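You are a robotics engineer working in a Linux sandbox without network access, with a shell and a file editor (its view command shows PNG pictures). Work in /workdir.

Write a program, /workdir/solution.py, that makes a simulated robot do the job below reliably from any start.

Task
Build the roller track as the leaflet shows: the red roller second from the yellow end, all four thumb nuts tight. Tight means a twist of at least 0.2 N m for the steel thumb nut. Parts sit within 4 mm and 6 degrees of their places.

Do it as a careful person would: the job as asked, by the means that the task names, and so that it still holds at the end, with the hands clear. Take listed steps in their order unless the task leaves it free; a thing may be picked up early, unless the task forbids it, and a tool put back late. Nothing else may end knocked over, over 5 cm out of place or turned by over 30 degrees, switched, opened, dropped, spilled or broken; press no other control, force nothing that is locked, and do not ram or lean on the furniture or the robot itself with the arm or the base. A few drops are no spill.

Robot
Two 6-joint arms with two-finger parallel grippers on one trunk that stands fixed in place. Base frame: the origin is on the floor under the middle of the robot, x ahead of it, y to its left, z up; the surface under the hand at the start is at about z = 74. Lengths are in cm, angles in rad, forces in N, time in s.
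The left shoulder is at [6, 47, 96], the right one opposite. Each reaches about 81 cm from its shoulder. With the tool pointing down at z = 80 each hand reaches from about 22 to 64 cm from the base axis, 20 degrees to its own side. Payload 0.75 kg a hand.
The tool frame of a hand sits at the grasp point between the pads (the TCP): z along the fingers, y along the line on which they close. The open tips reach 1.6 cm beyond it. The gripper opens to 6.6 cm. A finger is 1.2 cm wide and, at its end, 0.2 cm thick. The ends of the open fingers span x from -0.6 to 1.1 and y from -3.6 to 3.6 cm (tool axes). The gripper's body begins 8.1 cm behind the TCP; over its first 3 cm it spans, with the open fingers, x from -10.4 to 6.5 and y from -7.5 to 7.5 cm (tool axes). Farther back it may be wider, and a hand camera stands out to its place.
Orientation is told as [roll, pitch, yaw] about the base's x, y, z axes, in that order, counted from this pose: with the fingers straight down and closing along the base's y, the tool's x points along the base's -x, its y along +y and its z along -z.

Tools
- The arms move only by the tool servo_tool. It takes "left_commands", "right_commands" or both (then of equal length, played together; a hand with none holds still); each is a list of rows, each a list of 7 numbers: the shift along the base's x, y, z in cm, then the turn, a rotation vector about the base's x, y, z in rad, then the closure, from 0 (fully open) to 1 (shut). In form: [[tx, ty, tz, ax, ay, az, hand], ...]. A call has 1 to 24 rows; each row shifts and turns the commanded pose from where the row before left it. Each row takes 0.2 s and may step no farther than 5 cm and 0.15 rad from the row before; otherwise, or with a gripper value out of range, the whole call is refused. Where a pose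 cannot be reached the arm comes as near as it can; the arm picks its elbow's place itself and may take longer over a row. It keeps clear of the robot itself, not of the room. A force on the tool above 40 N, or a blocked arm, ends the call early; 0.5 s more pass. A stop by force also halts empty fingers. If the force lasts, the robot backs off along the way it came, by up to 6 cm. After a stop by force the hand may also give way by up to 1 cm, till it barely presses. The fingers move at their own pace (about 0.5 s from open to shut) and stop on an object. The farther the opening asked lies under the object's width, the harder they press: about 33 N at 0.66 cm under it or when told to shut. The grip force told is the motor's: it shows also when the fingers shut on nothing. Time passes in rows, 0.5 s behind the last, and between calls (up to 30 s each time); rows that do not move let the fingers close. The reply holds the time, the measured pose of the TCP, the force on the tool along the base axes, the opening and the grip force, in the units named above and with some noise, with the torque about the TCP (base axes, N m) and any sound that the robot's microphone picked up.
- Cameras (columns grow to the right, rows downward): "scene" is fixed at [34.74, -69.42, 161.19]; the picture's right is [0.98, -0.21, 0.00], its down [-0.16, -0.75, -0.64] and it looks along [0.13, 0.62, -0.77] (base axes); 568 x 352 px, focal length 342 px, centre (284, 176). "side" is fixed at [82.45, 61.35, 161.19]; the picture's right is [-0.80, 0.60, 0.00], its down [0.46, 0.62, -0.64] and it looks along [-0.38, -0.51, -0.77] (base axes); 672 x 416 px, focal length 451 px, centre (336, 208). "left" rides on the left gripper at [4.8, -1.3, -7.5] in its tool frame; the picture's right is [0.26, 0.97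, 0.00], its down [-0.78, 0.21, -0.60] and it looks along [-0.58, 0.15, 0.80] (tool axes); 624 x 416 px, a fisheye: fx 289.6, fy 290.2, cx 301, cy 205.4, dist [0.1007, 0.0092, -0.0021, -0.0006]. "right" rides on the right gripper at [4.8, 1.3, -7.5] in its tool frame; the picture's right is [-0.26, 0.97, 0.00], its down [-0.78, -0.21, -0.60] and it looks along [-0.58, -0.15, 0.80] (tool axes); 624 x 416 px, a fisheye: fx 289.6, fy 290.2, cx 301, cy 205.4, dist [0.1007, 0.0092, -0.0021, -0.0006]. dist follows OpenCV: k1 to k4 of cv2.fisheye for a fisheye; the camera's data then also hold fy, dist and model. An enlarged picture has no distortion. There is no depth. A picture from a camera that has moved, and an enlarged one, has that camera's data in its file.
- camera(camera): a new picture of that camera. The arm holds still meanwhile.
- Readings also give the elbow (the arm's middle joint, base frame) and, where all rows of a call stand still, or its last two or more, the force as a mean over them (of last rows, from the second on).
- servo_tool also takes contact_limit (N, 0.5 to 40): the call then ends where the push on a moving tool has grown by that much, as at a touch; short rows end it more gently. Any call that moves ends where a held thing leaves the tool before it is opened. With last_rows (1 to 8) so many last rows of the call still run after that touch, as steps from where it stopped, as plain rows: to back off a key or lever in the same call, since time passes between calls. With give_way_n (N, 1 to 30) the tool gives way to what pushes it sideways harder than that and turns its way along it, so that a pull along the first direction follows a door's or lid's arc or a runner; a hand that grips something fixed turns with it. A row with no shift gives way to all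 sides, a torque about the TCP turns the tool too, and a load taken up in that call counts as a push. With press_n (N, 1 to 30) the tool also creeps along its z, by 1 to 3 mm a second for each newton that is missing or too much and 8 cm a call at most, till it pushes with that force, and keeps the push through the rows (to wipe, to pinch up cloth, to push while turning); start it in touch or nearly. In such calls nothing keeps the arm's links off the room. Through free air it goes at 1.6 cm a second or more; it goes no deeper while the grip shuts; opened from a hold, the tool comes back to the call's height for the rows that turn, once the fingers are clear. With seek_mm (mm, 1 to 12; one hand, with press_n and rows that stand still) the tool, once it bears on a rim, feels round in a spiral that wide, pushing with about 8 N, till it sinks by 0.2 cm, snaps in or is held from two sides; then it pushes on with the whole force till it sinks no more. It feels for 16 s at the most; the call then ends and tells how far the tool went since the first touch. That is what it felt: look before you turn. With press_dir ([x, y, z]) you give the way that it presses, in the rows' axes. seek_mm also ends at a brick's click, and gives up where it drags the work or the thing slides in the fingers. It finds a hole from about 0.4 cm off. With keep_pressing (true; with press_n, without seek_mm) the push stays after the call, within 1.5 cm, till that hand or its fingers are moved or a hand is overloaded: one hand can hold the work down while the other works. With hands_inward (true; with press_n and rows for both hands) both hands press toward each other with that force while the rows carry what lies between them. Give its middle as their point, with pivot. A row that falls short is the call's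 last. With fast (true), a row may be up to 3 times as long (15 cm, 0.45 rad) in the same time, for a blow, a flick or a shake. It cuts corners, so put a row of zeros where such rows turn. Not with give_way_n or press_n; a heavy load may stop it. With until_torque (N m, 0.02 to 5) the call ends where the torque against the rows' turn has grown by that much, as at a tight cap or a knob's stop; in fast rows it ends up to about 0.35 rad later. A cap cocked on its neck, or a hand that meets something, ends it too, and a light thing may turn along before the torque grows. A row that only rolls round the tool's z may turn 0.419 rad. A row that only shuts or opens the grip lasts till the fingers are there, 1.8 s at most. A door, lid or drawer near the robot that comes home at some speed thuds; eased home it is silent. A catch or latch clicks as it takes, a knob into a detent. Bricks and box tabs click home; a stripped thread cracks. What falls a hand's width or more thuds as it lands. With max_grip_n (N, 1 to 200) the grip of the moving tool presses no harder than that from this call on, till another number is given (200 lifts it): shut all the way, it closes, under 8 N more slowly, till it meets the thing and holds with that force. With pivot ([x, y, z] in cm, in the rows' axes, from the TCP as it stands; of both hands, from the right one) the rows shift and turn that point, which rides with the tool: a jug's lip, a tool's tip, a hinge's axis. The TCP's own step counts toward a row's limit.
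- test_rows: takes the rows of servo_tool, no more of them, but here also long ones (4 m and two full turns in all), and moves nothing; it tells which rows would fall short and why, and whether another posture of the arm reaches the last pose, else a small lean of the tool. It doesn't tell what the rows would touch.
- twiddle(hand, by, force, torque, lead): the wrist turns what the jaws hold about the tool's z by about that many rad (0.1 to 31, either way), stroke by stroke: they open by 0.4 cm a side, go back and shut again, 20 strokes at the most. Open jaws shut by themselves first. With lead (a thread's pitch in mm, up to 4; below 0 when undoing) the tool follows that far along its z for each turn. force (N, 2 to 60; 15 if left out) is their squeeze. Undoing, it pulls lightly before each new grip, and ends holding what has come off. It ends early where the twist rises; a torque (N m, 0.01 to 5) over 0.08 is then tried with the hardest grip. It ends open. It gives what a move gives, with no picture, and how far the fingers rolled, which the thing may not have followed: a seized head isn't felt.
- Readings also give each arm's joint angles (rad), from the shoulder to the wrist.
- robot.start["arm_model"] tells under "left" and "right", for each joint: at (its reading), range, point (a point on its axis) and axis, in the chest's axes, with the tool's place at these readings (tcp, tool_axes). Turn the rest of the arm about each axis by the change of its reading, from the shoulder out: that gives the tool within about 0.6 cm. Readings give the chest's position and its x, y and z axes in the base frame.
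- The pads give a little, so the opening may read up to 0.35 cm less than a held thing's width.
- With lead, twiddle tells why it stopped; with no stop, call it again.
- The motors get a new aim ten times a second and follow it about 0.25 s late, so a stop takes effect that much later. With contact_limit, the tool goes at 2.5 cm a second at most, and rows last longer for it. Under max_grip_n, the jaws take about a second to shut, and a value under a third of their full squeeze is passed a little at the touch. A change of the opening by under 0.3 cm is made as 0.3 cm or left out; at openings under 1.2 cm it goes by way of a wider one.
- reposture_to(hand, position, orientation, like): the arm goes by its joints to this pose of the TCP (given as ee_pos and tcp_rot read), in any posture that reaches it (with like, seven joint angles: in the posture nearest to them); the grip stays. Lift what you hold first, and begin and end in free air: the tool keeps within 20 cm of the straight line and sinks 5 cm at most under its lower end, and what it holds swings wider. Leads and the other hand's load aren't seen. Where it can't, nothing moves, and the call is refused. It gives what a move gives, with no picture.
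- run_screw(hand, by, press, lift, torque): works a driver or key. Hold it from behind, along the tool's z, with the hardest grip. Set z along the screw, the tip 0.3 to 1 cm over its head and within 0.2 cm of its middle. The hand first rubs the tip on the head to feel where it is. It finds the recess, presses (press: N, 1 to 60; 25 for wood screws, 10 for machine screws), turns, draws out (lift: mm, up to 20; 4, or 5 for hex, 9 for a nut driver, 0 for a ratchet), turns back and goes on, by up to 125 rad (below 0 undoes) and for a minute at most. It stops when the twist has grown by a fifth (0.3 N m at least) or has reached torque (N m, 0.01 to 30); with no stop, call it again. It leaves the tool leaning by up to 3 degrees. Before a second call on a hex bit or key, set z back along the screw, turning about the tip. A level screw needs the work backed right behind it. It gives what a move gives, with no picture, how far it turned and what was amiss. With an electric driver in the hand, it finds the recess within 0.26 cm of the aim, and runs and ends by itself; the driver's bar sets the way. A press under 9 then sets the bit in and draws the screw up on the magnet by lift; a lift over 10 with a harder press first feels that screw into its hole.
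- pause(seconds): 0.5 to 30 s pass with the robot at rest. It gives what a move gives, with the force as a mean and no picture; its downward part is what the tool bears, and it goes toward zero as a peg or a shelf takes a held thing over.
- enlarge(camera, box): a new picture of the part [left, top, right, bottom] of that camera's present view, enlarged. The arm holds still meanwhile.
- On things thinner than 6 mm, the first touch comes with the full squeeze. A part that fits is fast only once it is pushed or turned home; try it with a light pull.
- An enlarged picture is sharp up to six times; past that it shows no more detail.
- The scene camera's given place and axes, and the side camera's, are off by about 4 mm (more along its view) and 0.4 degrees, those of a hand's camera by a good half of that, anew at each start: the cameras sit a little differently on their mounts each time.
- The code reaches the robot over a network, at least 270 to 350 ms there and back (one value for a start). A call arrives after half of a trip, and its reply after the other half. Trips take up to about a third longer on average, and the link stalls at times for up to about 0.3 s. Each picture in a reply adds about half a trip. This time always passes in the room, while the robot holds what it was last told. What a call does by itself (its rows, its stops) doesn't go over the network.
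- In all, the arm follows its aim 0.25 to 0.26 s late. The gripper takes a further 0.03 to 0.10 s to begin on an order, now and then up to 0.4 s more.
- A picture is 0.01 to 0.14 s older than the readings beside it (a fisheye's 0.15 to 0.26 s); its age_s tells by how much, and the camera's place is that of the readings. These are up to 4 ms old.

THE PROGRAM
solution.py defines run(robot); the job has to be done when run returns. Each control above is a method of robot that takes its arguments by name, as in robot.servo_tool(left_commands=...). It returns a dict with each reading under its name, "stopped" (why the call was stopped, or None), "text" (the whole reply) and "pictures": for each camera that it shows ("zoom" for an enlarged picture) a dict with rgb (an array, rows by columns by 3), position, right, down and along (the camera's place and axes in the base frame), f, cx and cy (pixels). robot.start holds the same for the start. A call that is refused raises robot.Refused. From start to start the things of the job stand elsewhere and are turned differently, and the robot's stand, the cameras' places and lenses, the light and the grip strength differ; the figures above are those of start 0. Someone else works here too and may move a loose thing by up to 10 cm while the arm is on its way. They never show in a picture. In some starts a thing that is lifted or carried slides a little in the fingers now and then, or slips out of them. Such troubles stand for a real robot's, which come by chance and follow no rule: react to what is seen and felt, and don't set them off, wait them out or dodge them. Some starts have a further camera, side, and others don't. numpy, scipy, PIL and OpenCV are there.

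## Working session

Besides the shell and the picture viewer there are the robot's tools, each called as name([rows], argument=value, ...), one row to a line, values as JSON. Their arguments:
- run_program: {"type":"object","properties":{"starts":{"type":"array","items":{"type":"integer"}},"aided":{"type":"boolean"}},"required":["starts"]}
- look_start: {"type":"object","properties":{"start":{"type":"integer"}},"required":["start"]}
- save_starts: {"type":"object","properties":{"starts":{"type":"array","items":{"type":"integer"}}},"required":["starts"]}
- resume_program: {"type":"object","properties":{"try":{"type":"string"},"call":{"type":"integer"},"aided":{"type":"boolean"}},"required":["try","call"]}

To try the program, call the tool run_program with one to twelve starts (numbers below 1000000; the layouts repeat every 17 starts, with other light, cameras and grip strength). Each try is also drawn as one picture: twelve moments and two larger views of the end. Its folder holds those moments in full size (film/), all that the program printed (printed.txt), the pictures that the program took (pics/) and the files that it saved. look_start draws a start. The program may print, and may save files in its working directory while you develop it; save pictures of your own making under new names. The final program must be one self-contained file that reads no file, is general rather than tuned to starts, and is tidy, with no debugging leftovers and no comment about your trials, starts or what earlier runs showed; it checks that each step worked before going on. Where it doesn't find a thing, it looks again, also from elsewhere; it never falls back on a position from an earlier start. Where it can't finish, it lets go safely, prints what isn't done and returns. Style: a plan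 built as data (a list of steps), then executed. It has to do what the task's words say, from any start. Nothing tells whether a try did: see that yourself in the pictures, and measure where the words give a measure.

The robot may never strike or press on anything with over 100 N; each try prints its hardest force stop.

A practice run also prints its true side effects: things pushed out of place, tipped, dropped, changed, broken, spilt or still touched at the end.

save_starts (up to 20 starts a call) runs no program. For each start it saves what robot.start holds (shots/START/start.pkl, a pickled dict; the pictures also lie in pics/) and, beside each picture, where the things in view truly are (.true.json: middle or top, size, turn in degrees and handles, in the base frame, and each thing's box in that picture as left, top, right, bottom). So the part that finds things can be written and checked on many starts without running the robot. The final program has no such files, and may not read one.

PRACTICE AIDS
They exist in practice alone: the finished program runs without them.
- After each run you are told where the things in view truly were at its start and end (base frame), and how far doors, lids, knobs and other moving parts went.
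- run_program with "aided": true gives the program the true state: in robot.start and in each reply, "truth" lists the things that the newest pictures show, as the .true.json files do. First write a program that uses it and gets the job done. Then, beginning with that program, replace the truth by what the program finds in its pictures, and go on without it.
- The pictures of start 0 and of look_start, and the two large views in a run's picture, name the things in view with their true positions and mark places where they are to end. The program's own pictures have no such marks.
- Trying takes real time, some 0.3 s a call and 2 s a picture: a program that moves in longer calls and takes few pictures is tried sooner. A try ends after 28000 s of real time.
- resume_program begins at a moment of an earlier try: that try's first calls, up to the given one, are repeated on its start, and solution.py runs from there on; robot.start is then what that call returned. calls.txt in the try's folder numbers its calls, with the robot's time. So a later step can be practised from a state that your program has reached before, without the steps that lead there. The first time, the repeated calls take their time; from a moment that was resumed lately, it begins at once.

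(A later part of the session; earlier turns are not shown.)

```bash
cd /workdir/dev/src; cat c_vision* d_arm*
```

```text
# ---------------------------------------------------------------- pictures

# Two convex pieces round one finger, in the tool's axes, with y counted from its pad.
FINGER = (np.array([(0.9, 0, 1.75), (-0.35, 0, 1.85), (0.9, 0.2, 1.75), (-0.35, 0.2, 1.85), (2.1, 0, -3.8),
                    (2.1, 2.3, -3.8), (-2.0, 0, -4.6), (-2.0, 2.3, -4.6)]),
          np.array([(2.1, 0, -3.8), (2.1, 2.4, -3.8), (2.9, 0, -4.7), (2.9, 2.5, -4.7), (2.8, 0, -5.8),
                    (2.8, 2.7, -5.8), (2.1, 0, -7.3), (2.1, 2.7, -7.3), (-2.0, 0, -4.6), (-2.0, 2.7, -4.6),
                    (-2.0, 0.6, -7.5), (-2.0, 2.7, -7.5)]))


class Picture:
    """A picture with its lens. `camera` is where it was taken from, as far as that is known."""

    def __init__(self, shot):
        self.lens = {key: value for key, value in shot.items() if key != "rgb"}
        self.fisheye = shot.get("model") == "fisheye"
        self.rgb = cv2.GaussianBlur(shot["rgb"].astype(np.float32), (0, 0), 0.6)
        self.size = np.array(self.rgb.shape[1::-1])
        self.focal = np.array([shot["f"], shot.get("fy", shot["f"])])
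        self.centre = np.array([shot["cx"], shot["cy"]])
        axes = Rotation.from_matrix(np.array([shot["right"], shot["down"], shot["along"]]).T).as_matrix()
        self.camera = pose(shot["position"], axes)
        self.blind = np.zeros(self.rgb.shape[:2], np.uint8)

    def project(self, points):
        """The pixels of points that are given in the camera's axes."""
        if not self.fisheye:
            return points[..., :2] / np.maximum(points[..., 2:], 0.05) * self.focal + self.centre
        radius = np.maximum(np.hypot(points[..., 0], points[..., 1]), 1e-9)
        angle = np.minimum(np.arctan2(radius, points[..., 2]), 1.5)
        bent = angle * np.polyval([*self.lens["dist"][::-1], 1], angle ** 2)
        return points[..., :2] * (bent / radius)[..., None] * self.focal + self.centre

    def shows(self, pixels, margin=3):
        inside = np.all((pixels >= margin) & (pixels < self.size - margin - 1), axis=-1)
        cells = np.clip(pixels, 0, self.size - 1).astype(int)
        return inside & (self.blind[cells[..., 1], cells[..., 0]] == 0)

    def sample(self, pixels, method=cv2.INTER_LINEAR):
        return cv2.remap(self.rgb, pixels.astype(np.float32), None, method, borderMode=cv2.BORDER_REPLICATE)

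    def edge_score(self, pixels, across, cue, blur):
        """For each row of pixels, how well the picture's slopes there suit edges of these directions and cues."""
        smooth = cv2.GaussianBlur(np.log(self.rgb + 12), (0, 0), blur) * np.float32(blur)
        pixels = pixels.astype(np.float32)
        fall = 0
        for axis in (0, 1):
            slope = cv2.Sobel(smooth, -1, 1 - axis, axis, scale=-0.3) * (self.blind == 0)[..., None]
            fall = fall + cv2.remap(slope, pixels, None, cv2.INTER_LINEAR) * across[:, axis, None].astype(np.float32)
        suits = np.where(cue.any(axis=1), np.einsum("dpc,pc->dp", fall, cue.astype(np.float32)),
                         np.linalg.norm(fall, axis=2) / 3.5)
        return np.clip(suits, -0.1, 0.25).mean(axis=1)

    def unmasked(self):
        result = copy(self)
        result.blind = np.zeros_like(self.blind)
        return result

    def mask_fingers(self, mount, opening, margin):
        self.blind[:] = 0
        for piece, side in itertools.product(FINGER, (-1, 1)):
            corners = (piece + opening / 2 * Y) * (1, side, 1)
            chords = np.linspace(corners[:, None], corners[None], 5).reshape(-1, 3)
            pixels = self.project(carry(inverse(mount), chords))
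            cv2.fillConvexPoly(self.blind, cv2.convexHull(np.clip(pixels, -5000, 5000).round().astype(np.int32)), 1)
        width = 2 * round(margin * self.focal[0]) + 1
        self.blind = cv2.dilate(self.blind, cv2.getStructuringElement(cv2.MORPH_ELLIPSE, (width, width)))
        if self.fisheye:
            columns, rows = np.meshgrid(*map(np.arange, self.size))
            self.blind[np.hypot(columns - self.centre[0], rows - self.centre[1]) > 355] = 1


@dataclass
class Fit:
    """A body's pose in the camera's axes, what the picture tells of it, and the share of its edges that showed."""
    placed: np.ndarray
    information: np.ndarray
    quality: float
    count: int


class Outline:
    """The edges of a shape as they should appear in a picture."""

    def __init__(self, picture, shape, placed, obstacles):
        self.picture = picture
        points, along, off, cue = shape.seen_from(inverse(placed)[:3, 3])
        in_camera = carry(placed, points)
        pixels = picture.project(in_camera)
        keep = picture.shows(pixels) & (in_camera[:, 2] > 0.5)
        for obstacle, where in obstacles:
            keep &= ~obstacle.hides(carry(inverse(where), in_camera), inverse(where)[:3, 3])
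        self.points, self.cue, self.pixels = points[keep], cue[keep], pixels[keep]
        self.along = unit(picture.project(carry(placed, self.points + 0.01 * along[keep])) - self.pixels)
        across = self.along[:, ::-1] * (-1, 1)
        outward = picture.project(carry(placed, self.points + 0.01 * off[keep])) - self.pixels
        self.across = across * np.where(dot(across, outward) < 0, -1, 1)[:, None]

    def profiles(self, reach):
        """Across each edge: the offsets, how well the change there suits the cue, and how strong it is."""
        offsets = np.arange(-reach - 2, reach + 2.01, 0.5)
        line = self.pixels[:, None] + offsets[:, None] * self.across[:, None]
        colours = sum(self.picture.sample(line + step * self.along[:, None]) for step in (-1.3, 0, 1.3)) / 3
        fall = colours[:, :-4] - colours[:, 4:]
        relative = fall / (colours[:, :-4] + colours[:, 4:] + 24) * 2
        suits = np.where(self.cue.any(axis=1)[:, None], dot(relative, self.cue[:, None]),
                         np.linalg.norm(relative, axis=2) / 2)
        return offsets[2:-2], suits, np.linalg.norm(fall, axis=2)

    def match(self, reach):
        """For each edge point, how far off the most likely edge in the picture lies, and whether there is one."""
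        offsets, suits, strength = self.profiles(reach)
        signal = strength if reach <= 2 else suits
        peak = (signal[:, 1:-1] >= signal[:, :-2]) & (signal[:, 1:-1] > signal[:, 2:]) & (suits[:, 1:-1] > 0.04)
        score = peak * np.sqrt(np.clip(suits[:, 1:-1], 0, 0.5)) * np.exp(-(offsets[1:-1] / reach) ** 2)
        best, rows = score.argmax(axis=1), np.arange(len(score))
        before, at, after = (signal[rows, best + step] for step in range(3))
        found = score[rows, best] > 0
        return offsets[best + 1] + found * 0.25 * (before - after) / np.minimum(before - 2 * at + after, -1e-6), found


def pixel_slopes(picture, placed, points):
    """How the pixels of a body's points move with a twist of that body."""
    here = picture.project(carry(placed, points))
    nudged = [picture.project(carry(placed @ from_twist(step), points)) for step in np.eye(6) * 1e-4]
    return np.stack([there - here for there in nudged], axis=-1) / 1e-4


def fit_shape(picture, shape, guess, looseness, reaches=(6, 4, 2.5, 1.5, 1.5), obstacles=(), start=None):
    """Moves a shape from its guessed pose, as far as the covariance allows, until it lies on the picture's edges."""
    prior = np.linalg.inv(looseness)
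    placed = guess if start is None else start
    for reach in reaches:
        outline = Outline(picture, shape, placed, obstacles)
        if len(outline.points) < 12:
            return Fit(guess, np.zeros((6, 6)), 0.0, 0)
        offsets, found = outline.match(reach)
        points, across = outline.points[found], outline.across[found]
        slopes = np.einsum("pij,pi->pj", pixel_slopes(picture, placed, points), across)
        miss, scale = -offsets[found], max(0.5, 0.35 * reach)
        strayed, step = to_twist(inverse(guess) @ placed), np.zeros(6)
        for _ in range(5):
            weights = 1 / (1 + ((miss + slopes @ step) / scale) ** 2) ** 2 / (2 * scale) ** 2
            information = (slopes.T * weights) @ slopes
            step = -np.linalg.solve(information + prior, (slopes.T * weights) @ miss + prior @ strayed)
        placed = placed @ from_twist(step)
    hits = np.sum(np.abs(miss + slopes @ step) < 1.0)
    return Fit(placed, information, hits / len(found), len(found))


def search_shape(picture, shape, guess, looseness, obstacles=(), draws=2500, tries=4, enough=0.75):
    """Like fit_shape, for a guess that may be far off: draws poses by the covariance and fits the likeliest."""
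    outline = Outline(picture, shape, guess, obstacles)
    if len(outline.points) < 12:
        return Fit(guess, np.zeros((6, 6)), 0.0, 0)
    few = np.linspace(0, len(outline.points) - 1, min(len(outline.points), 220)).astype(int)
    slopes = pixel_slopes(picture, guess, outline.points[few]) @ np.linalg.cholesky(looseness)
    width = np.sqrt(np.mean(np.sum(slopes ** 2, axis=(1, 2))))
    if width < 2.5:
        return fit_shape(picture, shape, guess, looseness, obstacles=obstacles)
    random = np.random.default_rng(0)
    steps = 1.3 * random.normal(size=(draws, 6))
    for blur, keep in ((max(1.5, width / 7), 40), (max(1.2, width / 14), 12), (1.0, 12)):
        pixels = outline.pixels[few] + np.einsum("pij,dj->dpi", slopes, steps)
        score = picture.edge_score(pixels, outline.across[few], outline.cue[few], blur) - 0.001 * dot(steps, steps)
        likeliest = np.argsort(-score)[:keep]
        found, places = steps[likeliest], pixels[likeliest]
        steps = np.r_[found, np.repeat(found, 400 // keep + 20, axis=0)]
        steps[keep:] += random.normal(size=steps[keep:].shape) * 0.9 * blur / width
    best, tried = None, []
    for step, place in zip(found, places):
        if len(tried) < tries and all(np.abs(place - other).mean() > 2 for other in tried):
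            tried.append(place)
            start = guess @ from_twist(np.linalg.cholesky(looseness) @ step)
            fit = fit_shape(picture, shape, guess, looseness, (7, 5, 3.5, 2.5, 1.5, 1.5), obstacles, start)
            best = fit if best is None or fit.quality > best.quality else best
            if best.quality > enough:
                break
    return best


# ---------------------------------------------------------------- arms

SHOULDER = {hand: np.array([6.0, 47.0 * SIDE[hand], 96.0]) for hand in HANDS}
UPPER_ARM, FOREARM, HAND_LENGTH = np.array([5.955, 0, 30.0]), 30.0, 19.97
JOINT_LOW = np.array([-1.7, -1.7, 0.48, -1.5, 0.35, -2.9])
JOINT_HIGH = np.array([1.7, 1.18, 3.0, 1.5, 2.15, 2.9])
# How far the command of each joint must lead before friction lets the joint follow.
SLACK = np.array([0.002, 0.014, 0.006, 0.003, 0.004, 0.003])


class Trouble(Exception):
    """A step did not work out."""


def forward(hand, joints):
    """The tool's pose at these joint angles."""
    spin, placed = -SIDE[hand] * Z, pose(SHOULDER[hand])
    links = (0 * Z, UPPER_ARM, FOREARM * Z, 0 * Z, 0 * Z, HAND_LENGTH * Z)
    for axis, angle, link in zip((spin, Y, Y, spin, Y, spin), joints, links):
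        turn = rotation(axis * angle)
        placed = placed @ pose(turn @ link, turn)
    return placed


def backward(hand, tool):
    """The joint angles, elbow up, for a pose of the tool; out of reach, those of the stretched arm."""
    wrist = tool[:3, 3] - HAND_LENGTH * tool[:3, 2] - SHOULDER[hand]
    upper, far = np.linalg.norm(UPPER_ARM), np.linalg.norm(wrist)
    waist, slope = np.arctan2(wrist[1], wrist[0]), np.arccos(wrist[2] / far)
    shoulder = slope - np.arccos(min(1, (upper ** 2 + far ** 2 - FOREARM ** 2) / (2 * upper * far)))
    forearm = slope + np.arccos(min(1, (FOREARM ** 2 + far ** 2 - upper ** 2) / (2 * FOREARM * far)))
    shoulder -= np.arctan2(UPPER_ARM[0], UPPER_ARM[2])
    rest = (rotation(waist * Z) @ rotation(forearm * Y)).T @ tool[:3, :3]
    spin = -SIDE[hand]
    return np.array([spin * waist, shoulder, forearm - shoulder, spin * np.arctan2(rest[1, 2], rest[0, 2]),
                     np.arccos(np.clip(rest[2, 2], -1, 1)), spin * np.arctan2(rest[2, 1], -rest[2, 0])])


def within_reach(hand, tool):
    """The pose, drawn in toward the shoulder if the arm would be stretched."""
    wrist = tool[:3, 3] - HAND_LENGTH * tool[:3, 2] - SHOULDER[hand]
    excess = np.linalg.norm(wrist[:2]) - np.sqrt(59.7 ** 2 - wrist[2] ** 2)
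    return shifted(tool, -max(excess, 0) * unit(wrist * (1, 1, 0)))


def leaned(hand, tool):
    """The pose, with the hand leaning back toward the shoulder as far as the arm's length asks."""
    axis = np.cross(unit((tool[:3, 3] - SHOULDER[hand]) * (1, 1, 0)), Z)
    for lean in np.arange(0, 0.9, 0.03):
        result = pose(tool[:3, 3], rotation(axis * lean) @ tool[:3, :3])
        if np.linalg.norm(result[:3, 3] - HAND_LENGTH * result[:3, 2] - SHOULDER[hand]) < 58.5:
            break
    return within_reach(hand, result)


def upright_tool(position, yaw=0.0, pitch=0.0):
    return pose(position, rotation(yaw * Z) @ rotation(pitch * Y) @ DOWN)


def read_tool(reply, hand):
    return pose(reply[hand + "_ee_pos"], Rotation.from_euler("xyz", reply[hand + "_tcp_rot"]).as_matrix() @ DOWN)


def eased(count):
    """The shares of a way after each row, for a move of about so many rows that begins and ends gently."""
    lengths = np.ones(int(np.ceil(count))) if count < 1.3 else np.r_[0.4, np.ones(int(np.ceil(count - 0.7))), 0.35]
    return np.cumsum(lengths) / max(lengths.sum(), 1)


class Calibration:
    """A Kalman filter over the frame's place and each arm's errors: joint zeros, stand and camera mount."""

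    ARM = {"left": slice(0, 18), "right": slice(18, 36)}
    FRAME = slice(36, 39)

    def __init__(self, start):
        self.nominal_mount = {hand: inverse(read_tool(start, hand)) @ Picture(start["pictures"][hand]).camera
                              for hand in HANDS}
        self.state = np.zeros(39)
        sizes = np.r_[0.04, 0.008, 0.008, 0.07, 0.04, 0.06, [0.25] * 3, [0.003] * 3, [0.2] * 3, [0.004] * 3]
        self.covariance = np.diag(np.r_[sizes, sizes, 1, 1, 0.03] ** 2)
        for hand in HANDS:
            # The errors of the joints turn the hand, but leave its fingertips within some millimetres.
            joints = backward(hand, read_tool(start, hand))
            self.correct(self.slopes(lambda: self.tool(hand, joints))[:3], np.zeros(3), np.eye(3) / 0.9 ** 2)

    def stand(self, hand):
        shoulder = pose(SHOULDER[hand])
        return shoulder @ from_twist(self.state[self.ARM[hand]][6:12]) @ inverse(shoulder)

    def tool(self, hand, joints):
        """Where the tool truly is when the joints read so."""
        return self.stand(hand) @ forward(hand, joints + self.state[self.ARM[hand]][:6])

    def joints(self, hand, tool):
        return backward(hand, inverse(self.stand(hand)) @ tool) - self.state[self.ARM[hand]][:6]

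    def mount(self, hand):
        return self.nominal_mount[hand] @ from_twist(self.state[self.ARM[hand]][12:])

    def camera(self, hand, joints):
        return self.tool(hand, joints) @ self.mount(hand)

    def frame(self):
        return flat(*self.state[self.FRAME])

    def put_frame(self, placed, shift, turn):
        self.state[self.FRAME] = *placed[:2, 3], heading(placed)
        self.covariance[self.FRAME] = self.covariance[:, self.FRAME] = 0
        self.loosen_frame(shift, turn)

    def loosen_frame(self, shift, turn):
        self.covariance[self.FRAME, self.FRAME] += np.diag([shift, shift, turn]) ** 2

    def slopes(self, locate):
        """How a pose that follows from the state moves with it, in the pose's own axes."""
        back, result = inverse(locate()), np.zeros((6, len(self.state)))
        for index in range(len(self.state)):
            self.state[index] += 1e-5
            change = back @ locate()
            self.state[index] -= 1e-5
            result[:, index] = np.r_[change[:3, 3], change[2, 1], change[0, 2], change[1, 0]] / 1e-5
        return result

    def looseness(self, locate):
        slopes = self.slopes(locate)
        return slopes @ self.covariance @ slopes.T

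    def correct(self, slopes, surprise, information):
        shared = self.covariance @ slopes.T
        gain = shared @ information @ np.linalg.inv(np.eye(len(surprise)) + slopes @ shared @ information)
        self.state += gain @ surprise
        self.covariance -= gain @ shared.T
        self.covariance = (self.covariance + self.covariance.T) / 2

    def observe(self, locate, fit):
        """Takes in a fit of the body whose pose in the camera's axes `locate` predicts."""
        unmodelled = spread(0.035, 0.002, inverse(fit.placed))
        information = fit.information @ np.linalg.inv(np.eye(6) + unmodelled @ fit.information)
        state, covariance = self.state.copy(), self.covariance.copy()
        for _ in range(3):
            slopes = self.slopes(locate)
            surprise = to_twist(inverse(locate()) @ fit.placed) + slopes @ (self.state - state)
            self.state, self.covariance = state.copy(), covariance.copy()
            self.correct(slopes, surprise, information)


class Arm:
    """One arm: its readings, its commanded joint angles, and how far these lead the readings against friction."""

    def __init__(self, rig, hand):
        self.rig, self.hand = rig, hand
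        self.command, self.lead = self.joints, np.zeros(6)
        self.closure = 0.0

    @property
    def joints(self):
        return backward(self.hand, read_tool(self.rig.reply, self.hand))

    @property
    def tool(self):
        return self.rig.calibration.tool(self.hand, self.joints)

    @property
    def opening(self):
        return self.rig.reply[self.hand + "_grip_width"]

    def line(self, start, goal, step):
        """Joint angles, row by row, along a straight line."""
        length, turn = np.linalg.norm(np.reshape(to_twist(inverse(start) @ goal), (2, 3)), axis=1)
        return [self.rig.calibration.joints(self.hand, between(start, goal, share))
                for share in eased(max(length / step, turn / 0.1))]

    def arc(self, start, goal, step, lever, bulge=0.0):
        """Poses, row by row, along an arc round the shoulder; what the hand holds stays level."""
        ends = [self.rig.calibration.joints(self.hand, tool) for tool in (start, goal)]
        turn = goal[:3, :3] @ start[:3, :3].T
        yaw = np.arctan2(turn[1, 0] - turn[0, 1], turn[0, 0] + turn[1, 1])
        by_joints = -SIDE[self.hand] * (ends[1] - ends[0]) @ (1, 0, 0, 0, 0, -1)
        yaw = by_joints + wrapped(yaw - by_joints)
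        tilt = rotation_vector(rotation(-yaw * Z) @ turn)
        first, last = (np.array([np.hypot(x, y), np.arctan2(y, x), z])
                       for x, y, z in (start[:3, 3] - SHOULDER[self.hand], goal[:3, 3] - SHOULDER[self.hand]))
        length = np.linalg.norm(np.abs(last - first) * (1, max(first[0], last[0]), 1) + 2.5 * abs(bulge) * X)
        tools = []
        for share in eased(max(length, np.linalg.norm(tilt + yaw * Z) * lever) / step):
            radius, bearing, height = first + share * (last - first) + bulge * np.sin(np.pi * share) * X
            tool = pose(SHOULDER[self.hand] + (radius * np.cos(bearing), radius * np.sin(bearing), height),
                        rotation(share * yaw * Z) @ rotation(share * tilt) @ start[:3, :3])
            tools.append(within_reach(self.hand, tool))
        return tools

    def through(self, tools):
        return [self.rig.calibration.joints(self.hand, within_reach(self.hand, tool)) for tool in tools]

    def route(self, goal, height, step=4.0):
        """Joint angles that lead up to a safe height, across, and down to a pose."""
        start = self.tool
        up, over = (within_reach(self.hand, shifted(tool, max(height - tool[2, 3], 0) * Z)) for tool in (start, goal))
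        across = self.through(self.arc(up, over, step, step / 0.135))
        return self.line(start, up, 2.5) + across + self.line(over, goal, 2.5)

    def commands(self, path):
        """The joint angles with their leads, from the present ones on, that bring the arm along a path."""
        result, before, lead = [self.joints + self.lead], self.joints, np.clip(self.lead, -SLACK, SLACK)
        for joints in path:
            moves = np.abs(joints - before) > (0.0003, 0.0006, 0.001, 0.0012, 0.0015, 0.0015)
            lead = np.where(moves, np.sign(joints - before) * SLACK, lead)
            before = np.where(moves, joints, before)
            result.append(before + lead)
        return result

    def rows(self, commands):
        poses, rows = [forward(self.hand, self.command + joints - commands[0]) for joints in commands], []
        for before, after in zip(poses, poses[1:]):
            row = np.r_[after[:3, 3] - before[:3, 3], rotation_vector(after[:3, :3] @ before[:3, :3].T)]
            parts = int(max(np.linalg.norm(row[:3]) / 4.9, np.linalg.norm(row[3:]) / 0.148)) + 1
            rows += [[*(row / parts).tolist(), self.closure]] * parts
        return rows

    def still(self, count=1):
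        return [[0.0] * 6 + [self.closure]] * count

    def follow(self, path, touching=False):
        self.rig.play({self: self.commands(path)}, touching)

    def move(self, goal, step=2.0, touching=False):
        self.follow(self.line(self.tool, goal, step), touching)

    def settle(self, goal, tolerance, lever=4.0, tries=4):
        """Moves on until the fingertips, and what lies a lever's length from them, are level with a pose."""
        for _ in range(tries):
            tool = self.tool
            turn = rotation_vector(tool[:3, :3] @ goal[:3, :3].T)
            if np.linalg.norm(np.r_[(tool - goal)[:3, 3] * (1, 1, 0.5), lever * turn * (0.3, 0.3, 1)]) < tolerance:
                break
            self.move(goal)

    def order_opening(self, opening):
        """The fingers go to this opening with the next move."""
        self.closure = float(np.clip(1 - opening / FULL_OPENING, 0, 1))

    def open_to(self, opening):
        self.order_opening(opening)
        self.rig.play({self: [self.joints + self.lead]}, touching=True)

    def relax(self):
        """Takes the lead out of the command, so that friction alone holds the joints where they are."""
        self.rig.play({self: [self.joints + self.lead, self.joints]})

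    def fix_command(self):
        """Commands the present pose afresh, so that it is known exactly. The hand must be in free air."""
        tool = forward(self.hand, self.command)
        self.command = backward(self.hand, tool)
        self.rig.call("reposture_to", hand=self.hand, position=tool[:3, 3].tolist(),
                      orientation=Rotation.from_matrix(tool[:3, :3] @ DOWN).as_euler("xyz").tolist(),
                      like=np.insert(self.command, 2, 0).tolist())

    def roll(self, angle, step=0.4, rest=0, **stop):
        """Sets the fingers as ordered, then turns the wrist alone to an angle that grows clockwise."""
        turn = angle + SIDE[self.hand] * self.command[5]
        count = int(abs(turn) / step) + 1
        row = [0.0, 0.0, 0.0, *(forward(self.hand, self.command)[:3, 2] * turn / count).tolist(), self.closure]
        rows = self.still() + [row] * count + self.still(rest)
        stopped = self.rig.call("servo_tool", **{self.hand + "_commands": rows}, **stop)["stopped"]
        self.command[5], self.lead[5] = -SIDE[self.hand] * angle, 0
        if stopped:
            self.command, self.lead = self.joints, np.zeros(6)
        return stopped

    def look(self):
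        """A picture of the hand's camera, with its true place."""
        picture = Picture(self.rig.call("camera", camera=self.hand)["pictures"][self.hand])
        picture.mask_fingers(self.rig.calibration.mount(self.hand), self.opening, 0.03)
        picture.hand, picture.joints, picture.fits = self.hand, self.joints, []
        return picture


class Rig:
    """The robot with both arms."""

    def __init__(self, robot):
        self.robot, self.reply = robot, robot.start
        self.calibration = Calibration(robot.start)
        self.arms = {hand: Arm(self, hand) for hand in HANDS}

    def call(self, tool, **arguments):
        try:
            reply = getattr(self.robot, tool)(**arguments)
        except self.robot.Refused as refusal:
            raise Trouble(f"a call was refused: {refusal}") from refusal
        if "left_ee_pos" in reply:
            self.reply = reply
        return reply

    def move(self, goals, step):
        """Moves the arms together, each along a straight line."""
        self.play({arm: arm.commands(arm.line(arm.tool, goal, step)) for arm, goal in goals.items()})

    def play(self, commands, touching=False):
        """Plays commanded joint angles on one arm or both. In touch, what the arm lags is kept as its strain."""
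        rows = {arm: arm.rows(joints) for arm, joints in commands.items()}
        count = max(1, *map(len, rows.values()))
        rows = {arm.hand + "_commands": own + arm.still(count - len(own)) for arm, own in rows.items()}
        for first in range(0, count, 24):
            stopped = self.call("servo_tool", **{key: own[first:first + 24] for key, own in rows.items()})["stopped"]
            if stopped:
                for arm in commands:
                    arm.command, arm.lead = arm.joints, np.zeros(6)
                raise Trouble(f"a move was stopped: {stopped}")
        for arm, joints in commands.items():
            arm.command, arm.lead = arm.command + joints[-1] - joints[0], wrapped(joints[-1] - arm.joints)
            if not touching:
                arm.lead = np.clip(arm.lead, -SLACK, SLACK)
```

```bash
cd /workdir/dev/src; cat e_bench* e_overview*
```

```text
# ---------------------------------------------------------------- the table and what lies on it

CELL, CORNER, GRID = 0.25, np.array([14.0, -72.0]), (260, 576)
CLEARANCE = 1.8
CELL_PLACES = np.stack(np.meshgrid(*[np.arange(count) * CELL for count in GRID], indexing="ij"), axis=-1) + CORNER


@dataclass(eq=False)
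class Part:
    kind: Kind
    seat: np.ndarray            # its place in the frame's axes
    placed: np.ndarray = None   # where it lies, once it has been found
    held: np.ndarray = None     # its pose in the tool's axes, while it is in a hand
    holder: Arm = None          # the arm that last took it
    taken: np.ndarray = None    # the tool's pose when it did
    opening: float = None       # what the opening read then
    mounted: bool = False
    tight: bool = False


def misplacement(kind, placed, wanted):
    """How far a part lies from a place, and by what angle; turns that leave it as it is do not count."""
    axes = (0, 2) if kind.round_about is None else (kind.round_about,)
    return np.linalg.norm((placed - wanted)[:3, 3]), \
        max(np.linalg.norm(np.cross(placed[:3, axis], wanted[:3, axis])) for axis in axes)


def cell_values(grid, points):
    cells = np.clip(np.round((points[..., :2] - CORNER) / CELL).astype(int), 0, np.subtract(GRID, 1))
    return grid[cells[..., 0], cells[..., 1]]


def footprint(placed, length, width):
    corners = np.array([(1, 1, 0), (1, -1, 0), (-1, -1, 0), (-1, 1, 0)]) * (length / 2, width / 2, 0)
    return carry(placed, corners)[:, :2]


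def paint(grid, corners, value):
    cells = np.round((corners - CORNER)[:, ::-1] / CELL * 16).astype(np.int32)
    cv2.fillConvexPoly(grid, cv2.convexHull(cells), value, shift=4)


def distances(taken):
    return cv2.distanceTransform((taken == 0).astype(np.uint8), cv2.DIST_L2, 5) * CELL


def grown(mask, margin):
    return distances(mask) <= margin


def despeckled(mask, cells):
    return cv2.morphologyEx(mask.astype(np.uint8), cv2.MORPH_OPEN, np.ones((cells, cells)))


def hand_points(opening):
    """Points on the underside of the fingers and of the gripper's body, in the tool's axes."""
    rise, along, out = (axis.ravel() for axis in np.meshgrid(np.linspace(0, 6.5, 14), np.linspace(-1, 1, 5), (0, 1)))
    finger = np.c_[0.28 + along * (0.6 + 0.28 * rise), opening / 2 + out * (0.2 + 0.37 * rise), FINGERTIP - rise]
    body = np.stack(np.meshgrid(np.arange(-10.5, 7, 0.7), np.arange(-7.7, 8, 0.7), -7.3), axis=-1).reshape(-1, 3)
    return np.concatenate([finger, finger * (1, -1, 1), body])


@dataclass
class Hold:
    """A way to carry a part: the tool's poses where it takes the part and where it leaves it."""
    cost: float
    hand: str
    take: np.ndarray
    leave: np.ndarray


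class Bench:
    """What is known of the table: its extent, what stands fixed on it, the frame and the parts."""

    def __init__(self, calibration):
        self.calibration = calibration
        self.parts = [Part(kind, seat) for kind, seats in LEAFLET.items() for seat in seats]
        self.table = np.zeros(GRID, np.uint8)
        self.ground = np.full(GRID, TABLE, np.float32)
        self.lane = np.zeros(GRID, np.uint8)
        self.way = None

    def lying(self, but=None):
        return [part for part in self.parts
                if part is not but and part.held is None and self.place_of(part) is not None]

    def loose(self, kind):
        return [part for part in self.parts if part.kind is kind and not part.mounted]

    def map_ground(self, bare, dark):
        """Notes what is neither bare table, nor the frame, nor a part: the roller rests and the leaflet."""
        movable, near = np.zeros(GRID, np.uint8), np.zeros(GRID, np.uint8)
        paint(movable, footprint(self.calibration.frame(), 2 * FRAME_LENGTH, 2 * FRAME_OUTER), 1)
        for part in self.lying():
            on_rest = part.kind.round_about == 0 and not part.mounted and np.mean(cell_values(
                dark, carry(part.placed, np.array([(x, y, 0) for x in (-3, 0, 3) for y in (-2.3, 2.3)])))) > 0.4
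            paint(near if on_rest else movable, footprint(self.place_of(part), *part.kind.size[:2]), 1)
        rests = despeckled((dark | near) & ~grown(movable, 0.3), 13)
        taken = despeckled(~bare & ~grown(movable, 2.5) | grown(rests, 0.2), 5) > 0
        leaning = np.where(grown(rests, 4) | grown(movable, 4), 0, 1.7 * (CELL_PLACES[..., 0] - 64))
        self.ground = (TABLE + (taken | (self.table == 0)) * np.maximum(leaning, 0.7)).astype(np.float32)

    def seat_of(self, part):
        """Where a part rests on the frame; a nut that has not been screwed down rests on top of the thread."""
        return shifted(self.calibration.frame() @ part.seat, (part.kind is NUT and not part.tight) * THREAD * Z)

    def place_of(self, part):
        return self.seat_of(part) if part.mounted else part.placed

    def heights(self, without=None):
        """How high things stand on each cell."""
        frame, grid = self.calibration.frame(), np.full(GRID, TABLE, np.float32)
        blocks = [(TABLE + WALL_TOP, footprint(frame @ pose(side * STUD_Y * Y), 34, 2.3)) for side in (-1, 1)]
        blocks += [(TABLE + PIN_TOP, footprint(frame @ pose((x, y, 0)), 1, 1))
                   for x in (-BAR_X, BAR_X) for y in (-PIN_Y, PIN_Y)]
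        blocks += [(TABLE + BAR_TOP, footprint(frame @ pose(x * X), 2.4, 15)) for x in (-BAR_X, BAR_X)]
        blocks += [(TABLE + STUD_TOP, footprint(frame @ pose((x, y, 0)), 0.9, 0.9))
                   for x in (-STUD_X, STUD_X) for y in (-STUD_Y, STUD_Y)]
        for part in self.lying(without):
            placed, (length, width, height) = self.place_of(part), part.kind.size
            tiers = ((0.1, 0.95, 0.85), (0.35, 0.65, 0.85), (0.5, 0.3, 0.85), (0.12, 0.25, 1)) \
                if part.kind.round_about == 0 else ((0.5, 1, 1),)
            blocks += [(placed[2, 3] + up * height, footprint(placed, long * length, wide * width))
                       for up, wide, long in tiers]
        for height, corners in sorted(blocks, key=lambda block: block[0]):
            paint(grid, corners, height)
        return np.maximum(grid, self.ground * self.table)

    def tool_cost(self, hand, tool, heights, points):
        """How awkward a pose is for an arm; infinite if it, or the way down to it, is out of reach."""
        joints = np.array([self.calibration.joints(hand, shifted(tool, rise * Z)) for rise in (0, 4)])
        wrist = tool[:3, 3] - HAND_LENGTH * tool[:3, 2]
        if np.any(joints < JOINT_LOW) or np.any(joints > JOINT_HIGH) or (wrist[0] < 20 and abs(wrist[1]) < 27):
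            return np.inf
        points = carry(tool, points)
        overlap = max(0.0, np.max(cell_values(heights, points) - points[:, 2]))
        return 2 * max(0.0, 0.75 - joints[:, 2].min()) + 0.05 * joints[0, 5] ** 2 + 3 * overlap

    def best_tool(self, hand, kind, placed, grip, heights, points):
        """The least awkward pose of the tool, with its cost, that has this grip on a part that lies so."""
        tools = [(placed @ spin @ grip, lean) for spin, lean in kind.spins()]
        return min(((self.tool_cost(hand, tool, heights, points) + 4 * lean ** 2, tool) for tool, lean in tools),
                   key=lambda option: option[0])

    def hold(self, hand, part, start, target, mounting=False):
        """The best way for a hand to carry a part from one place to another; None if there is none.

        A rail that need not be aimed at the studs is better taken by its middle, where its weight cannot swing it.
        """
        kind, best, heights = part.kind, None, self.heights(part)
        points = hand_points(kind.size[1] + 1.2), hand_points(kind.size[1] + 0.4)
        steps = 0 if mounting and kind is NUT else 3 if mounting else 5
        offsets = (0, kind.offset / 2, kind.offset) if kind is RAIL and not mounting else (kind.offset,)
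        for offset, tilt in itertools.product(offsets, sorted(np.arange(-steps, steps + 1) * 0.12, key=abs)):
            cost, grip, tools = 6 * tilt ** 2 + 0.4 * (offset - offsets[0]), kind.grip(tilt, offset), []
            for placed, fingers in zip((start, target), points):
                if cost < (best.cost if best else 8):
                    extra, tool = self.best_tool(hand, kind, kind.upright(placed), grip, heights, fingers)
                    cost, tools = cost + extra, tools + [tool]
            if cost < (best.cost if best else 8):
                best = Hold(cost, hand, *tools)
        return best

    def best_hold(self, part, start, target, mounting=False):
        holds = [self.hold(hand, part, start, target, mounting) for hand in HANDS]
        return min(filter(None, holds), key=lambda hold: hold.cost, default=None)

    def turning_hold(self, part, yaw, angle):
        """The best way to lift a tipped part and lay it down turned toward upright, or else where it can be turned."""
        kind, heights, holds = part.kind, self.heights(part), []
        points = hand_points(np.ptp(kind.hull() @ rotation(np.multiply(angle, kind.tip_axis))[1]) + 1.0)
        grips, turns = kind.tipped_grips(angle), yaw + np.arange(12) * np.pi / 6

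        def options(hand, spots, turns, angle):
            """For each way to lie and each grip: the tool's pose and its cost; and whether the part has room there."""
            places = [kind.tipped(*spot[:2, 3], turn, angle) for spot in spots for turn in turns]
            tools = np.array([[placed @ grip for grip, _ in grips] for placed in places])
            costs = np.array([[self.tool_cost(hand, tool, heights, points) for tool in row] for row in tools])
            free = [cell_values(heights, carry(placed, kind.hull() * 1.3)).max() < TABLE + 0.1 for placed in places]
            return tools, costs + [(lean - 0.65) ** 2 / 2 for _, lean in grips], np.where(free, 0, np.inf)[:, None]

        for hand in HANDS:
            spots = [part.placed] + self.spots(part, (hand,), 50, False)[6:]
            takes, taking, _ = options(hand, spots[:1], turns if angle == np.pi else [yaw], angle)
            turned, turning, turned_room = options(hand, spots, turns, max(angle - (1.35 if kind is NUT else 1.0), 0))
            moved, moving, moved_room = options(hand, spots, turns, angle)
            onward = 3 + np.min(moving + np.min(turning + turned_room, axis=0), axis=1, keepdims=True)
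            leaves, leaving = np.r_[turned, moved], np.r_[turning + turned_room, moving + moved_room + onward]
            takes = takes[taking.argmin(axis=0), np.arange(len(grips))]
            swing, travel = (np.linalg.norm((leaves - takes)[..., :2, axis], axis=-1) for axis in (int(kind is NUT), 3))
            costs = taking.min(axis=0) + leaving + 0.02 * travel + 0.01 * kind.size[0] * swing
            best = np.unravel_index(costs.argmin(), costs.shape)
            holds.append(Hold(costs[best], hand, takes[best[1]], leaves[best]))
        return min((hold for hold in holds if hold.cost < 12), key=lambda hold: hold.cost, default=None)

    def low_way(self, arm, part, goal):
        """Poses along the lowest arc on which a held part clears all things, and would not fall off the table."""
        hull = carry(part.held, part.kind.hull())
        sway = np.abs(hull[:, :1]) * (0, 0.06, 0.06 + 0.016 * abs(part.held[0, 3]))
        points = np.r_[hand_points(arm.opening), hull + sway, hull + sway * (1, -1, 1)]
        heights = cv2.dilate(self.heights(), cv2.getStructuringElement(cv2.MORPH_ELLIPSE, (15, 15)))
        inland, lever, ways = distances(self.table == 0), max(14, np.abs(points[:, 0]).max()), []
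        for bulge in (0, -4, 4, -8, 8, -13, 13):
            tools = [arm.tool] + arm.arc(arm.tool, goal, 2.0, lever, bulge)
            needed = np.array([tool[2, 3] + CLEARANCE + np.max(cell_values(heights, moved) - moved[:, 2])
                               for tool in tools for moved in [carry(tool, points)]])
            rows = np.arange(len(tools))
            levels = np.max(needed - 2.0 * np.maximum(np.abs(rows[:, None] - rows) - 1, 0), axis=1)
            tools = [shifted(tool, (level - tool[2, 3]) * Z) for tool, level in zip(tools, levels)]
            places = np.array([(tool @ part.held)[:3, 3] for tool in tools])
            cramped = np.maximum(0, 24 - np.linalg.norm(places[:, :2] - SHOULDER[arm.hand][:2], axis=1))
            near_edge = np.maximum(0, 9 - cell_values(inland, places))
            over_things = cell_values(heights, places) - TABLE
            ways.append((np.sum(places[:, 2] - TABLE + 2 * near_edge + 20 * cramped + 3 * over_things), tools))
        return min(ways, key=lambda way: way[0])[1]

    def in_lane(self, part, placed):
        points = carry(placed, np.linspace(-0.5, 0.5, 20)[:, None] * (part.kind.size[0] - part.kind.size[1]) * X)
        return cell_values(distances(self.lane), points).min() < part.kind.size[1] / 2 + 1.0

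    def spots(self, part, hands, reach, off_lane):
        """Free places for a part, the best first, that lie within the reach of these hands."""
        length, width, height = part.kind.size
        taken = np.uint8(np.maximum(self.heights(part), self.ground) > TABLE + 0.1)
        for other in self.lying(part):
            if other.kind.round_about == 0 and not other.mounted:
                paint(taken, footprint(other.placed, other.kind.size[0] + 1, other.kind.size[1] + 2.5), 1)
        room = distances(taken)
        lane_room = distances(self.lane) if off_lane else np.full(GRID, 99.0)
        x, y, yaw = (axis.ravel() for axis in np.meshgrid(np.arange(24, 60, 1.5), np.arange(-60, 61, 1.5),
                                                          np.arange(12 if length > width else 1) * np.pi / 12))
        middles = np.stack([x, y], axis=1)
        along = np.linspace(-0.5, 0.5, int(length))[:, None] * (length - width)
        points = middles[:, None] + along * np.stack([np.cos(yaw), np.sin(yaw)], axis=1)[:, None]
        gaps = cell_values(room, points) - width / 2
        pinched = np.abs(along[:, 0]) < part.kind.offset + 2.5
        spans = np.array([np.linalg.norm(middles - SHOULDER[hand][:2], axis=1) for hand in hands])
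        usable = (gaps.min(axis=1) > 1.0) & (gaps[:, pinched].min(axis=1) > 1.6) & (spans.max(axis=0) < reach) \
            & (spans.min(axis=0) > 24) & (cell_values(lane_room, points).min(axis=1) > width / 2 + 2.3)
        cost = 0.02 * np.linalg.norm(middles - part.placed[:2, 3], axis=1) \
            + 0.3 * np.maximum(spans.max(axis=0) - 54, 0) \
            - 0.5 * np.minimum(gaps.min(axis=1), 2.5) - 0.5 * np.minimum(gaps[:, pinched].min(axis=1), 3.5) \
            - 0.08 * np.minimum(cell_values(distances(self.table == 0), middles), 12)
        order = [index for index in np.argsort(np.where(usable, cost, np.inf))[:40] if usable[index]]
        return [flat(x[index], y[index], yaw[index], TABLE + height / 2) for index in order[:6] + order[6::6]]

    def plan_drag(self):
        """Finds where upright hands reach all four studs, and a way there that passes the roller rests."""
        start = self.calibration.frame()
        fixed = ((self.ground > TABLE) & (distances(self.table == 0) > 1.5) | ~grown(self.table, 3)).astype(np.uint8)
        room, overhang = distances(fixed), distances(self.table)
        corners = np.c_[footprint(np.eye(4), 2 * FRAME_LENGTH, 2 * FRAME_OUTER), np.zeros(4)]
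        rim = np.linspace(corners, np.roll(corners, 1, axis=0), 40).reshape(-1, 3)
        needed = min(0.9, cell_values(room, carry(start, rim)).min() - 0.2)
        square = np.pi / 2 * np.sign(heading(start))
        options = []
        for x, y, yaw in itertools.product(np.arange(31, 43, 0.5), np.arange(-8, 9), np.linspace(-0.18, 0.18, 7)):
            place = flat(x, y, square + yaw)
            studs = carry(place, corners * (STUD_X / FRAME_LENGTH, STUD_Y / FRAME_OUTER, 0))[:, None, :2]
            span = np.linalg.norm(studs - [SHOULDER[hand][:2] for hand in HANDS], axis=2).min(axis=1).max()
            gap = cell_values(room, carry(place, rim)).min()
            if gap > needed:
                options.append((max(span - 55, 0) ** 2 + 0.05 * (y - 0.5) ** 2 + 40 * yaw ** 2 - min(gap, 4) / 2
                                + 3 * cell_values(overhang, carry(place, corners * 1.1)).max(), place))
        for _, place in sorted(options, key=lambda option: option[0]):
            for share in (0, 0.4, 0.7, 1):
                via = shifted(start, share * (place[0, 3] - start[0, 3]) * X)
                way = [between(*ends, part) for ends in ((start, via), (via, place)) for part in np.linspace(0, 1, 12)]
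                if min(cell_values(room, carry(placed, rim)).min() for placed in way) > min(needed, 0.8):
                    self.lane[:] = 0
                    for placed in way:
                        paint(self.lane, carry(placed, corners)[:, :2], 1)
                    self.way = [start, via, place] if share else [start, place]
                    return
        raise Trouble("there is no room to draw the frame nearer")

    def frame_is_near(self):
        if self.way is None or self.lane.any():
            return False
        short_by = np.linalg.norm((self.calibration.frame() - self.way[-1])[:2, 3])
        return short_by < 2 or any(part.mounted for part in self.parts)

    def target(self, part):
        """Where a part belongs once the frame has been drawn nearer."""
        return (self.way[-1] if self.lane.any() else self.calibration.frame()) @ part.seat

    def ready_cost(self, part, placed):
        """How awkward it is to mount a part straight from a place; infinite if it lies in the frame's way."""
        hold = None if self.in_lane(part, placed) else self.best_hold(part, placed, self.target(part), mounting=True)
        return hold.cost if hold else np.inf

    def next_spot(self, part):
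        """Where to lay a part that is not ready: a place to mount it from, or else one where both hands reach."""
        mounter = self.best_hold(part, self.target(part), self.target(part), mounting=True)
        if mounter is None:
            raise Trouble(f"the place of the {part.kind.name} is out of reach")

        def taking_cost(placed):
            hold = self.hold(mounter.hand, part, placed, placed)
            return hold.cost if hold else np.inf

        options, now = [], taking_cost(part.placed)
        for hands, reach, off_lane in ((("left",), 57, True), (("right",), 57, True), (HANDS, 58, True),
                                       (HANDS, 58, False), (HANDS, 66, False)):
            for spot in self.spots(part, hands, reach, off_lane):
                first = self.best_hold(part, part.placed, spot)
                if first:
                    relay = taking_cost(spot)
                    onward = min(self.ready_cost(part, spot), 2.0 + relay if relay < now - 1.0 else np.inf)
                    options.append((first.cost + onward, spot))
        return min(options, key=lambda option: option[0], default=(np.inf, None))


# ---------------------------------------------------------------- finding things

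# Blueness and greenness: of the table under white light, and of each colour counted from the table's.
TABLE_TONE = np.array([-0.3, 0.06])
TONES = {"table": (0, 0), "grey": (0.29, -0.05), "red": (-0.53, -0.42), "yellow": (-0.66, 0.31), "blue": (0.92, -0.12)}


def table_tone(samples):
    """The table's tone under the present light: the one by which most samples are either table or grey."""
    def explained(table):
        return sum(np.sum(np.all(np.abs(samples - table - TONES[name]) < (0.06, 0.15), axis=1)) * weight
                   for name, weight in (("table", 1), ("grey", 0.9)))

    table = max(TABLE_TONE + np.linspace(-0.22, 0.22, 23)[:, None] * (1, 0), key=explained)
    for radius in (0.14, 0.1, 0.06):
        table = np.median(np.r_[[table], samples[np.linalg.norm(samples - table, axis=1) < radius]], axis=0)
    return table


def local_mean(values, weights):
    """The weighted mean round each pixel, taken from farther off where there is no weight nearby."""
    total, weight = (cv2.blur(layer, (71, 71)) + 0.1 * cv2.blur(layer, (211, 211))
                     for layer in (values * weights, weights))
    return total / weight


def box(length, width, x=0.0, y=0.0):
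    return lambda along, across: (np.abs(along - x) < length / 2) & (np.abs(np.abs(across) - y) < width / 2)


def band(length, width, inner, outer):
    """The strip round a bar with round ends, between two distances from it."""
    def inside(along, across):
        gap = np.hypot(np.maximum(np.abs(along) - (length - width) / 2, 0), across) - width / 2
        return (gap > inner) & (gap < outer)
    return inside


def match_template(layers, span, yaws, stride=1):
    """For each cell, the best sum over the layers of their mean under their pattern, and the yaw that gives it."""
    offsets = np.arange(-int(span / CELL / stride), int(span / CELL / stride) + 1) * CELL * stride
    x, y = np.meshgrid(offsets, offsets, indexing="ij")
    scores = []
    for yaw in yaws:
        axes = x * np.cos(yaw) + y * np.sin(yaw), y * np.cos(yaw) - x * np.sin(yaw)
        scores.append(sum(cv2.filter2D(layer[::stride, ::stride], -1, np.float32(inside(*axes) / inside(*axes).sum()),
                                       borderType=cv2.BORDER_REPLICATE) for layer, inside in layers))
    return np.max(scores, axis=0), yaws[np.argmax(scores, axis=0)]


class View:
    """A picture, sorted by colour and laid flat over the table's cells, but for those that a screen hides."""

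    def __init__(self, picture, camera, screen=None, screen_place=np.eye(4)):
        self.picture, self.camera, self.layouts = picture, camera, {}
        self.screen, self.screen_view = screen or Shape(), inverse(screen_place)
        red, green, blue = np.moveaxis(np.log(picture.rgb + 4), -1, 0)
        tones = np.stack([blue - red, green - (red + blue) / 2], axis=-1)
        rows, columns, weights = self.layout(TABLE)
        middle = (weights > 0) & (np.abs(CELL_PLACES - (45, 0)) < (18, 52)).all(axis=-1)
        table = table_tone(tones[rows[middle], columns[middle]])
        gaps = np.stack([np.linalg.norm((tones - table - tone) * (1, 1.5), axis=-1) for tone in TONES.values()])
        self.masks = {name: (gaps.argmin(axis=0) == index) & (gaps[index] < (0.12 if name == "table" else 0.45))
                      for index, name in enumerate(TONES)}
        brightness = green - local_mean(green, np.float32(self.masks["table"] & (picture.blind == 0)) + 1e-4)
        self.masks["light"] = self.masks["grey"] & (brightness > -0.3)
        self.masks["dark"] = self.masks["grey"] & (brightness < -0.18)

    def layout(self, height):
        """The pixel of each cell at a height, and how well the cell is seen."""
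        if height not in self.layouts:
            cells = np.dstack([CELL_PLACES, np.full(GRID, height)])
            points = carry(inverse(self.camera), cells)
            pixels = self.picture.project(points)
            eye = (self.screen_view @ self.camera)[:3, 3]
            hidden = self.screen.hides(carry(self.screen_view, cells.reshape(-1, 3)), eye)
            steepness = (self.camera[2, 3] - height) / np.linalg.norm(points, axis=-1)
            weights = (self.picture.shows(pixels) & ~hidden.reshape(GRID)) * steepness ** 10
            columns, rows = np.moveaxis(np.clip(pixels.round(), 0, self.picture.size - 1).astype(np.int16), -1, 0)
            self.layouts = {height: (rows, columns, np.float32(weights))}
        return self.layouts[height]

    def flat(self, colour, height):
        rows, columns, weights = self.layout(height)
        return self.masks[colour][rows, columns] * weights, weights

    def frame_guess(self):
        """The likeliest place of the frame in this one picture, and its score."""
        def evidence(colour, height):
            shown, weights = self.flat(colour, TABLE + height)
            return np.float32(2 * (shown > 0) - 1.0) * (weights > 0.01)

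        layers = [(2 * evidence("grey", WALL_TOP), box(2 * FRAME_LENGTH, 2.3, y=STUD_Y)),
                  (evidence("yellow", BAR_TOP), box(2.4, 2 * FRAME_INNER, BAR_X)),
                  (evidence("grey", BAR_TOP), box(2.4, 2 * FRAME_INNER, -BAR_X)),
                  (evidence("table", 0) * 2, box(24, 8))]
        scores, yaws = match_template(layers, 20, np.arange(72) * np.pi / 36, 3)
        best = np.unravel_index(scores.argmax(), scores.shape)
        return scores[best] / 6, flat(*CELL_PLACES[::3, ::3][best], yaws[best])


class Overview:
    """Several views taken together."""

    def __init__(self, views):
        self.views = views

    def share(self, colour, height):
        """For each cell at a height, the share of the views that show this colour there."""
        shown, weights = np.sum([view.flat(colour, height) for view in self.views], axis=0)
        return shown / (weights + 1e-6)

    def bare(self):
        """The cells where any view shows the table itself, and the whole extent of the table."""
        bare = np.any([view.flat("table", TABLE)[0] > 0.002 for view in self.views], axis=0)
        sure = despeckled(self.share("table", TABLE) > 0.5, 9)
        labels, extent = cv2.connectedComponents(sure)[1], np.zeros(GRID, np.uint8)
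        areas = np.bincount(labels[np.abs(CELL_PLACES[..., 1]) < 45]) * CELL ** 2
        ahead = np.isin(labels, np.flatnonzero(areas > 200)) & (labels > 0)
        if not ahead.any():
            raise Trouble("the table is not seen")
        paint(extent, CELL_PLACES[ahead], 1)
        extent[[0, -1]] = extent[:, [0, -1]] = 0
        return bare, extent

    def candidates(self, kind):
        """For each cell, how well a part of this kind with its middle there suits the colours, and its yaw."""
        length, width, height = kind.size
        if kind.round_about == 0:
            core = self.share(kind.colour, TABLE + 2.4)
            layers = [(core, box(12.6, 2.0)), (-core, band(13.2, 3, 0.4, 1.2))]
        else:
            core, table = (self.share(colour, TABLE + height) for colour in (kind.colour, "table"))
            around = table - 1 if kind.colour in ("grey", "dark") else -0.4 * core
            layers = [(core, band(length, width, -2, -0.2)), (around, band(length, width, 0.5, 1.2))]
        count = 1 if kind is NUT else 2 * round(length) + 12
        return match_template(layers, length / 2 + 1.5, np.arange(count) * np.pi / count)
```

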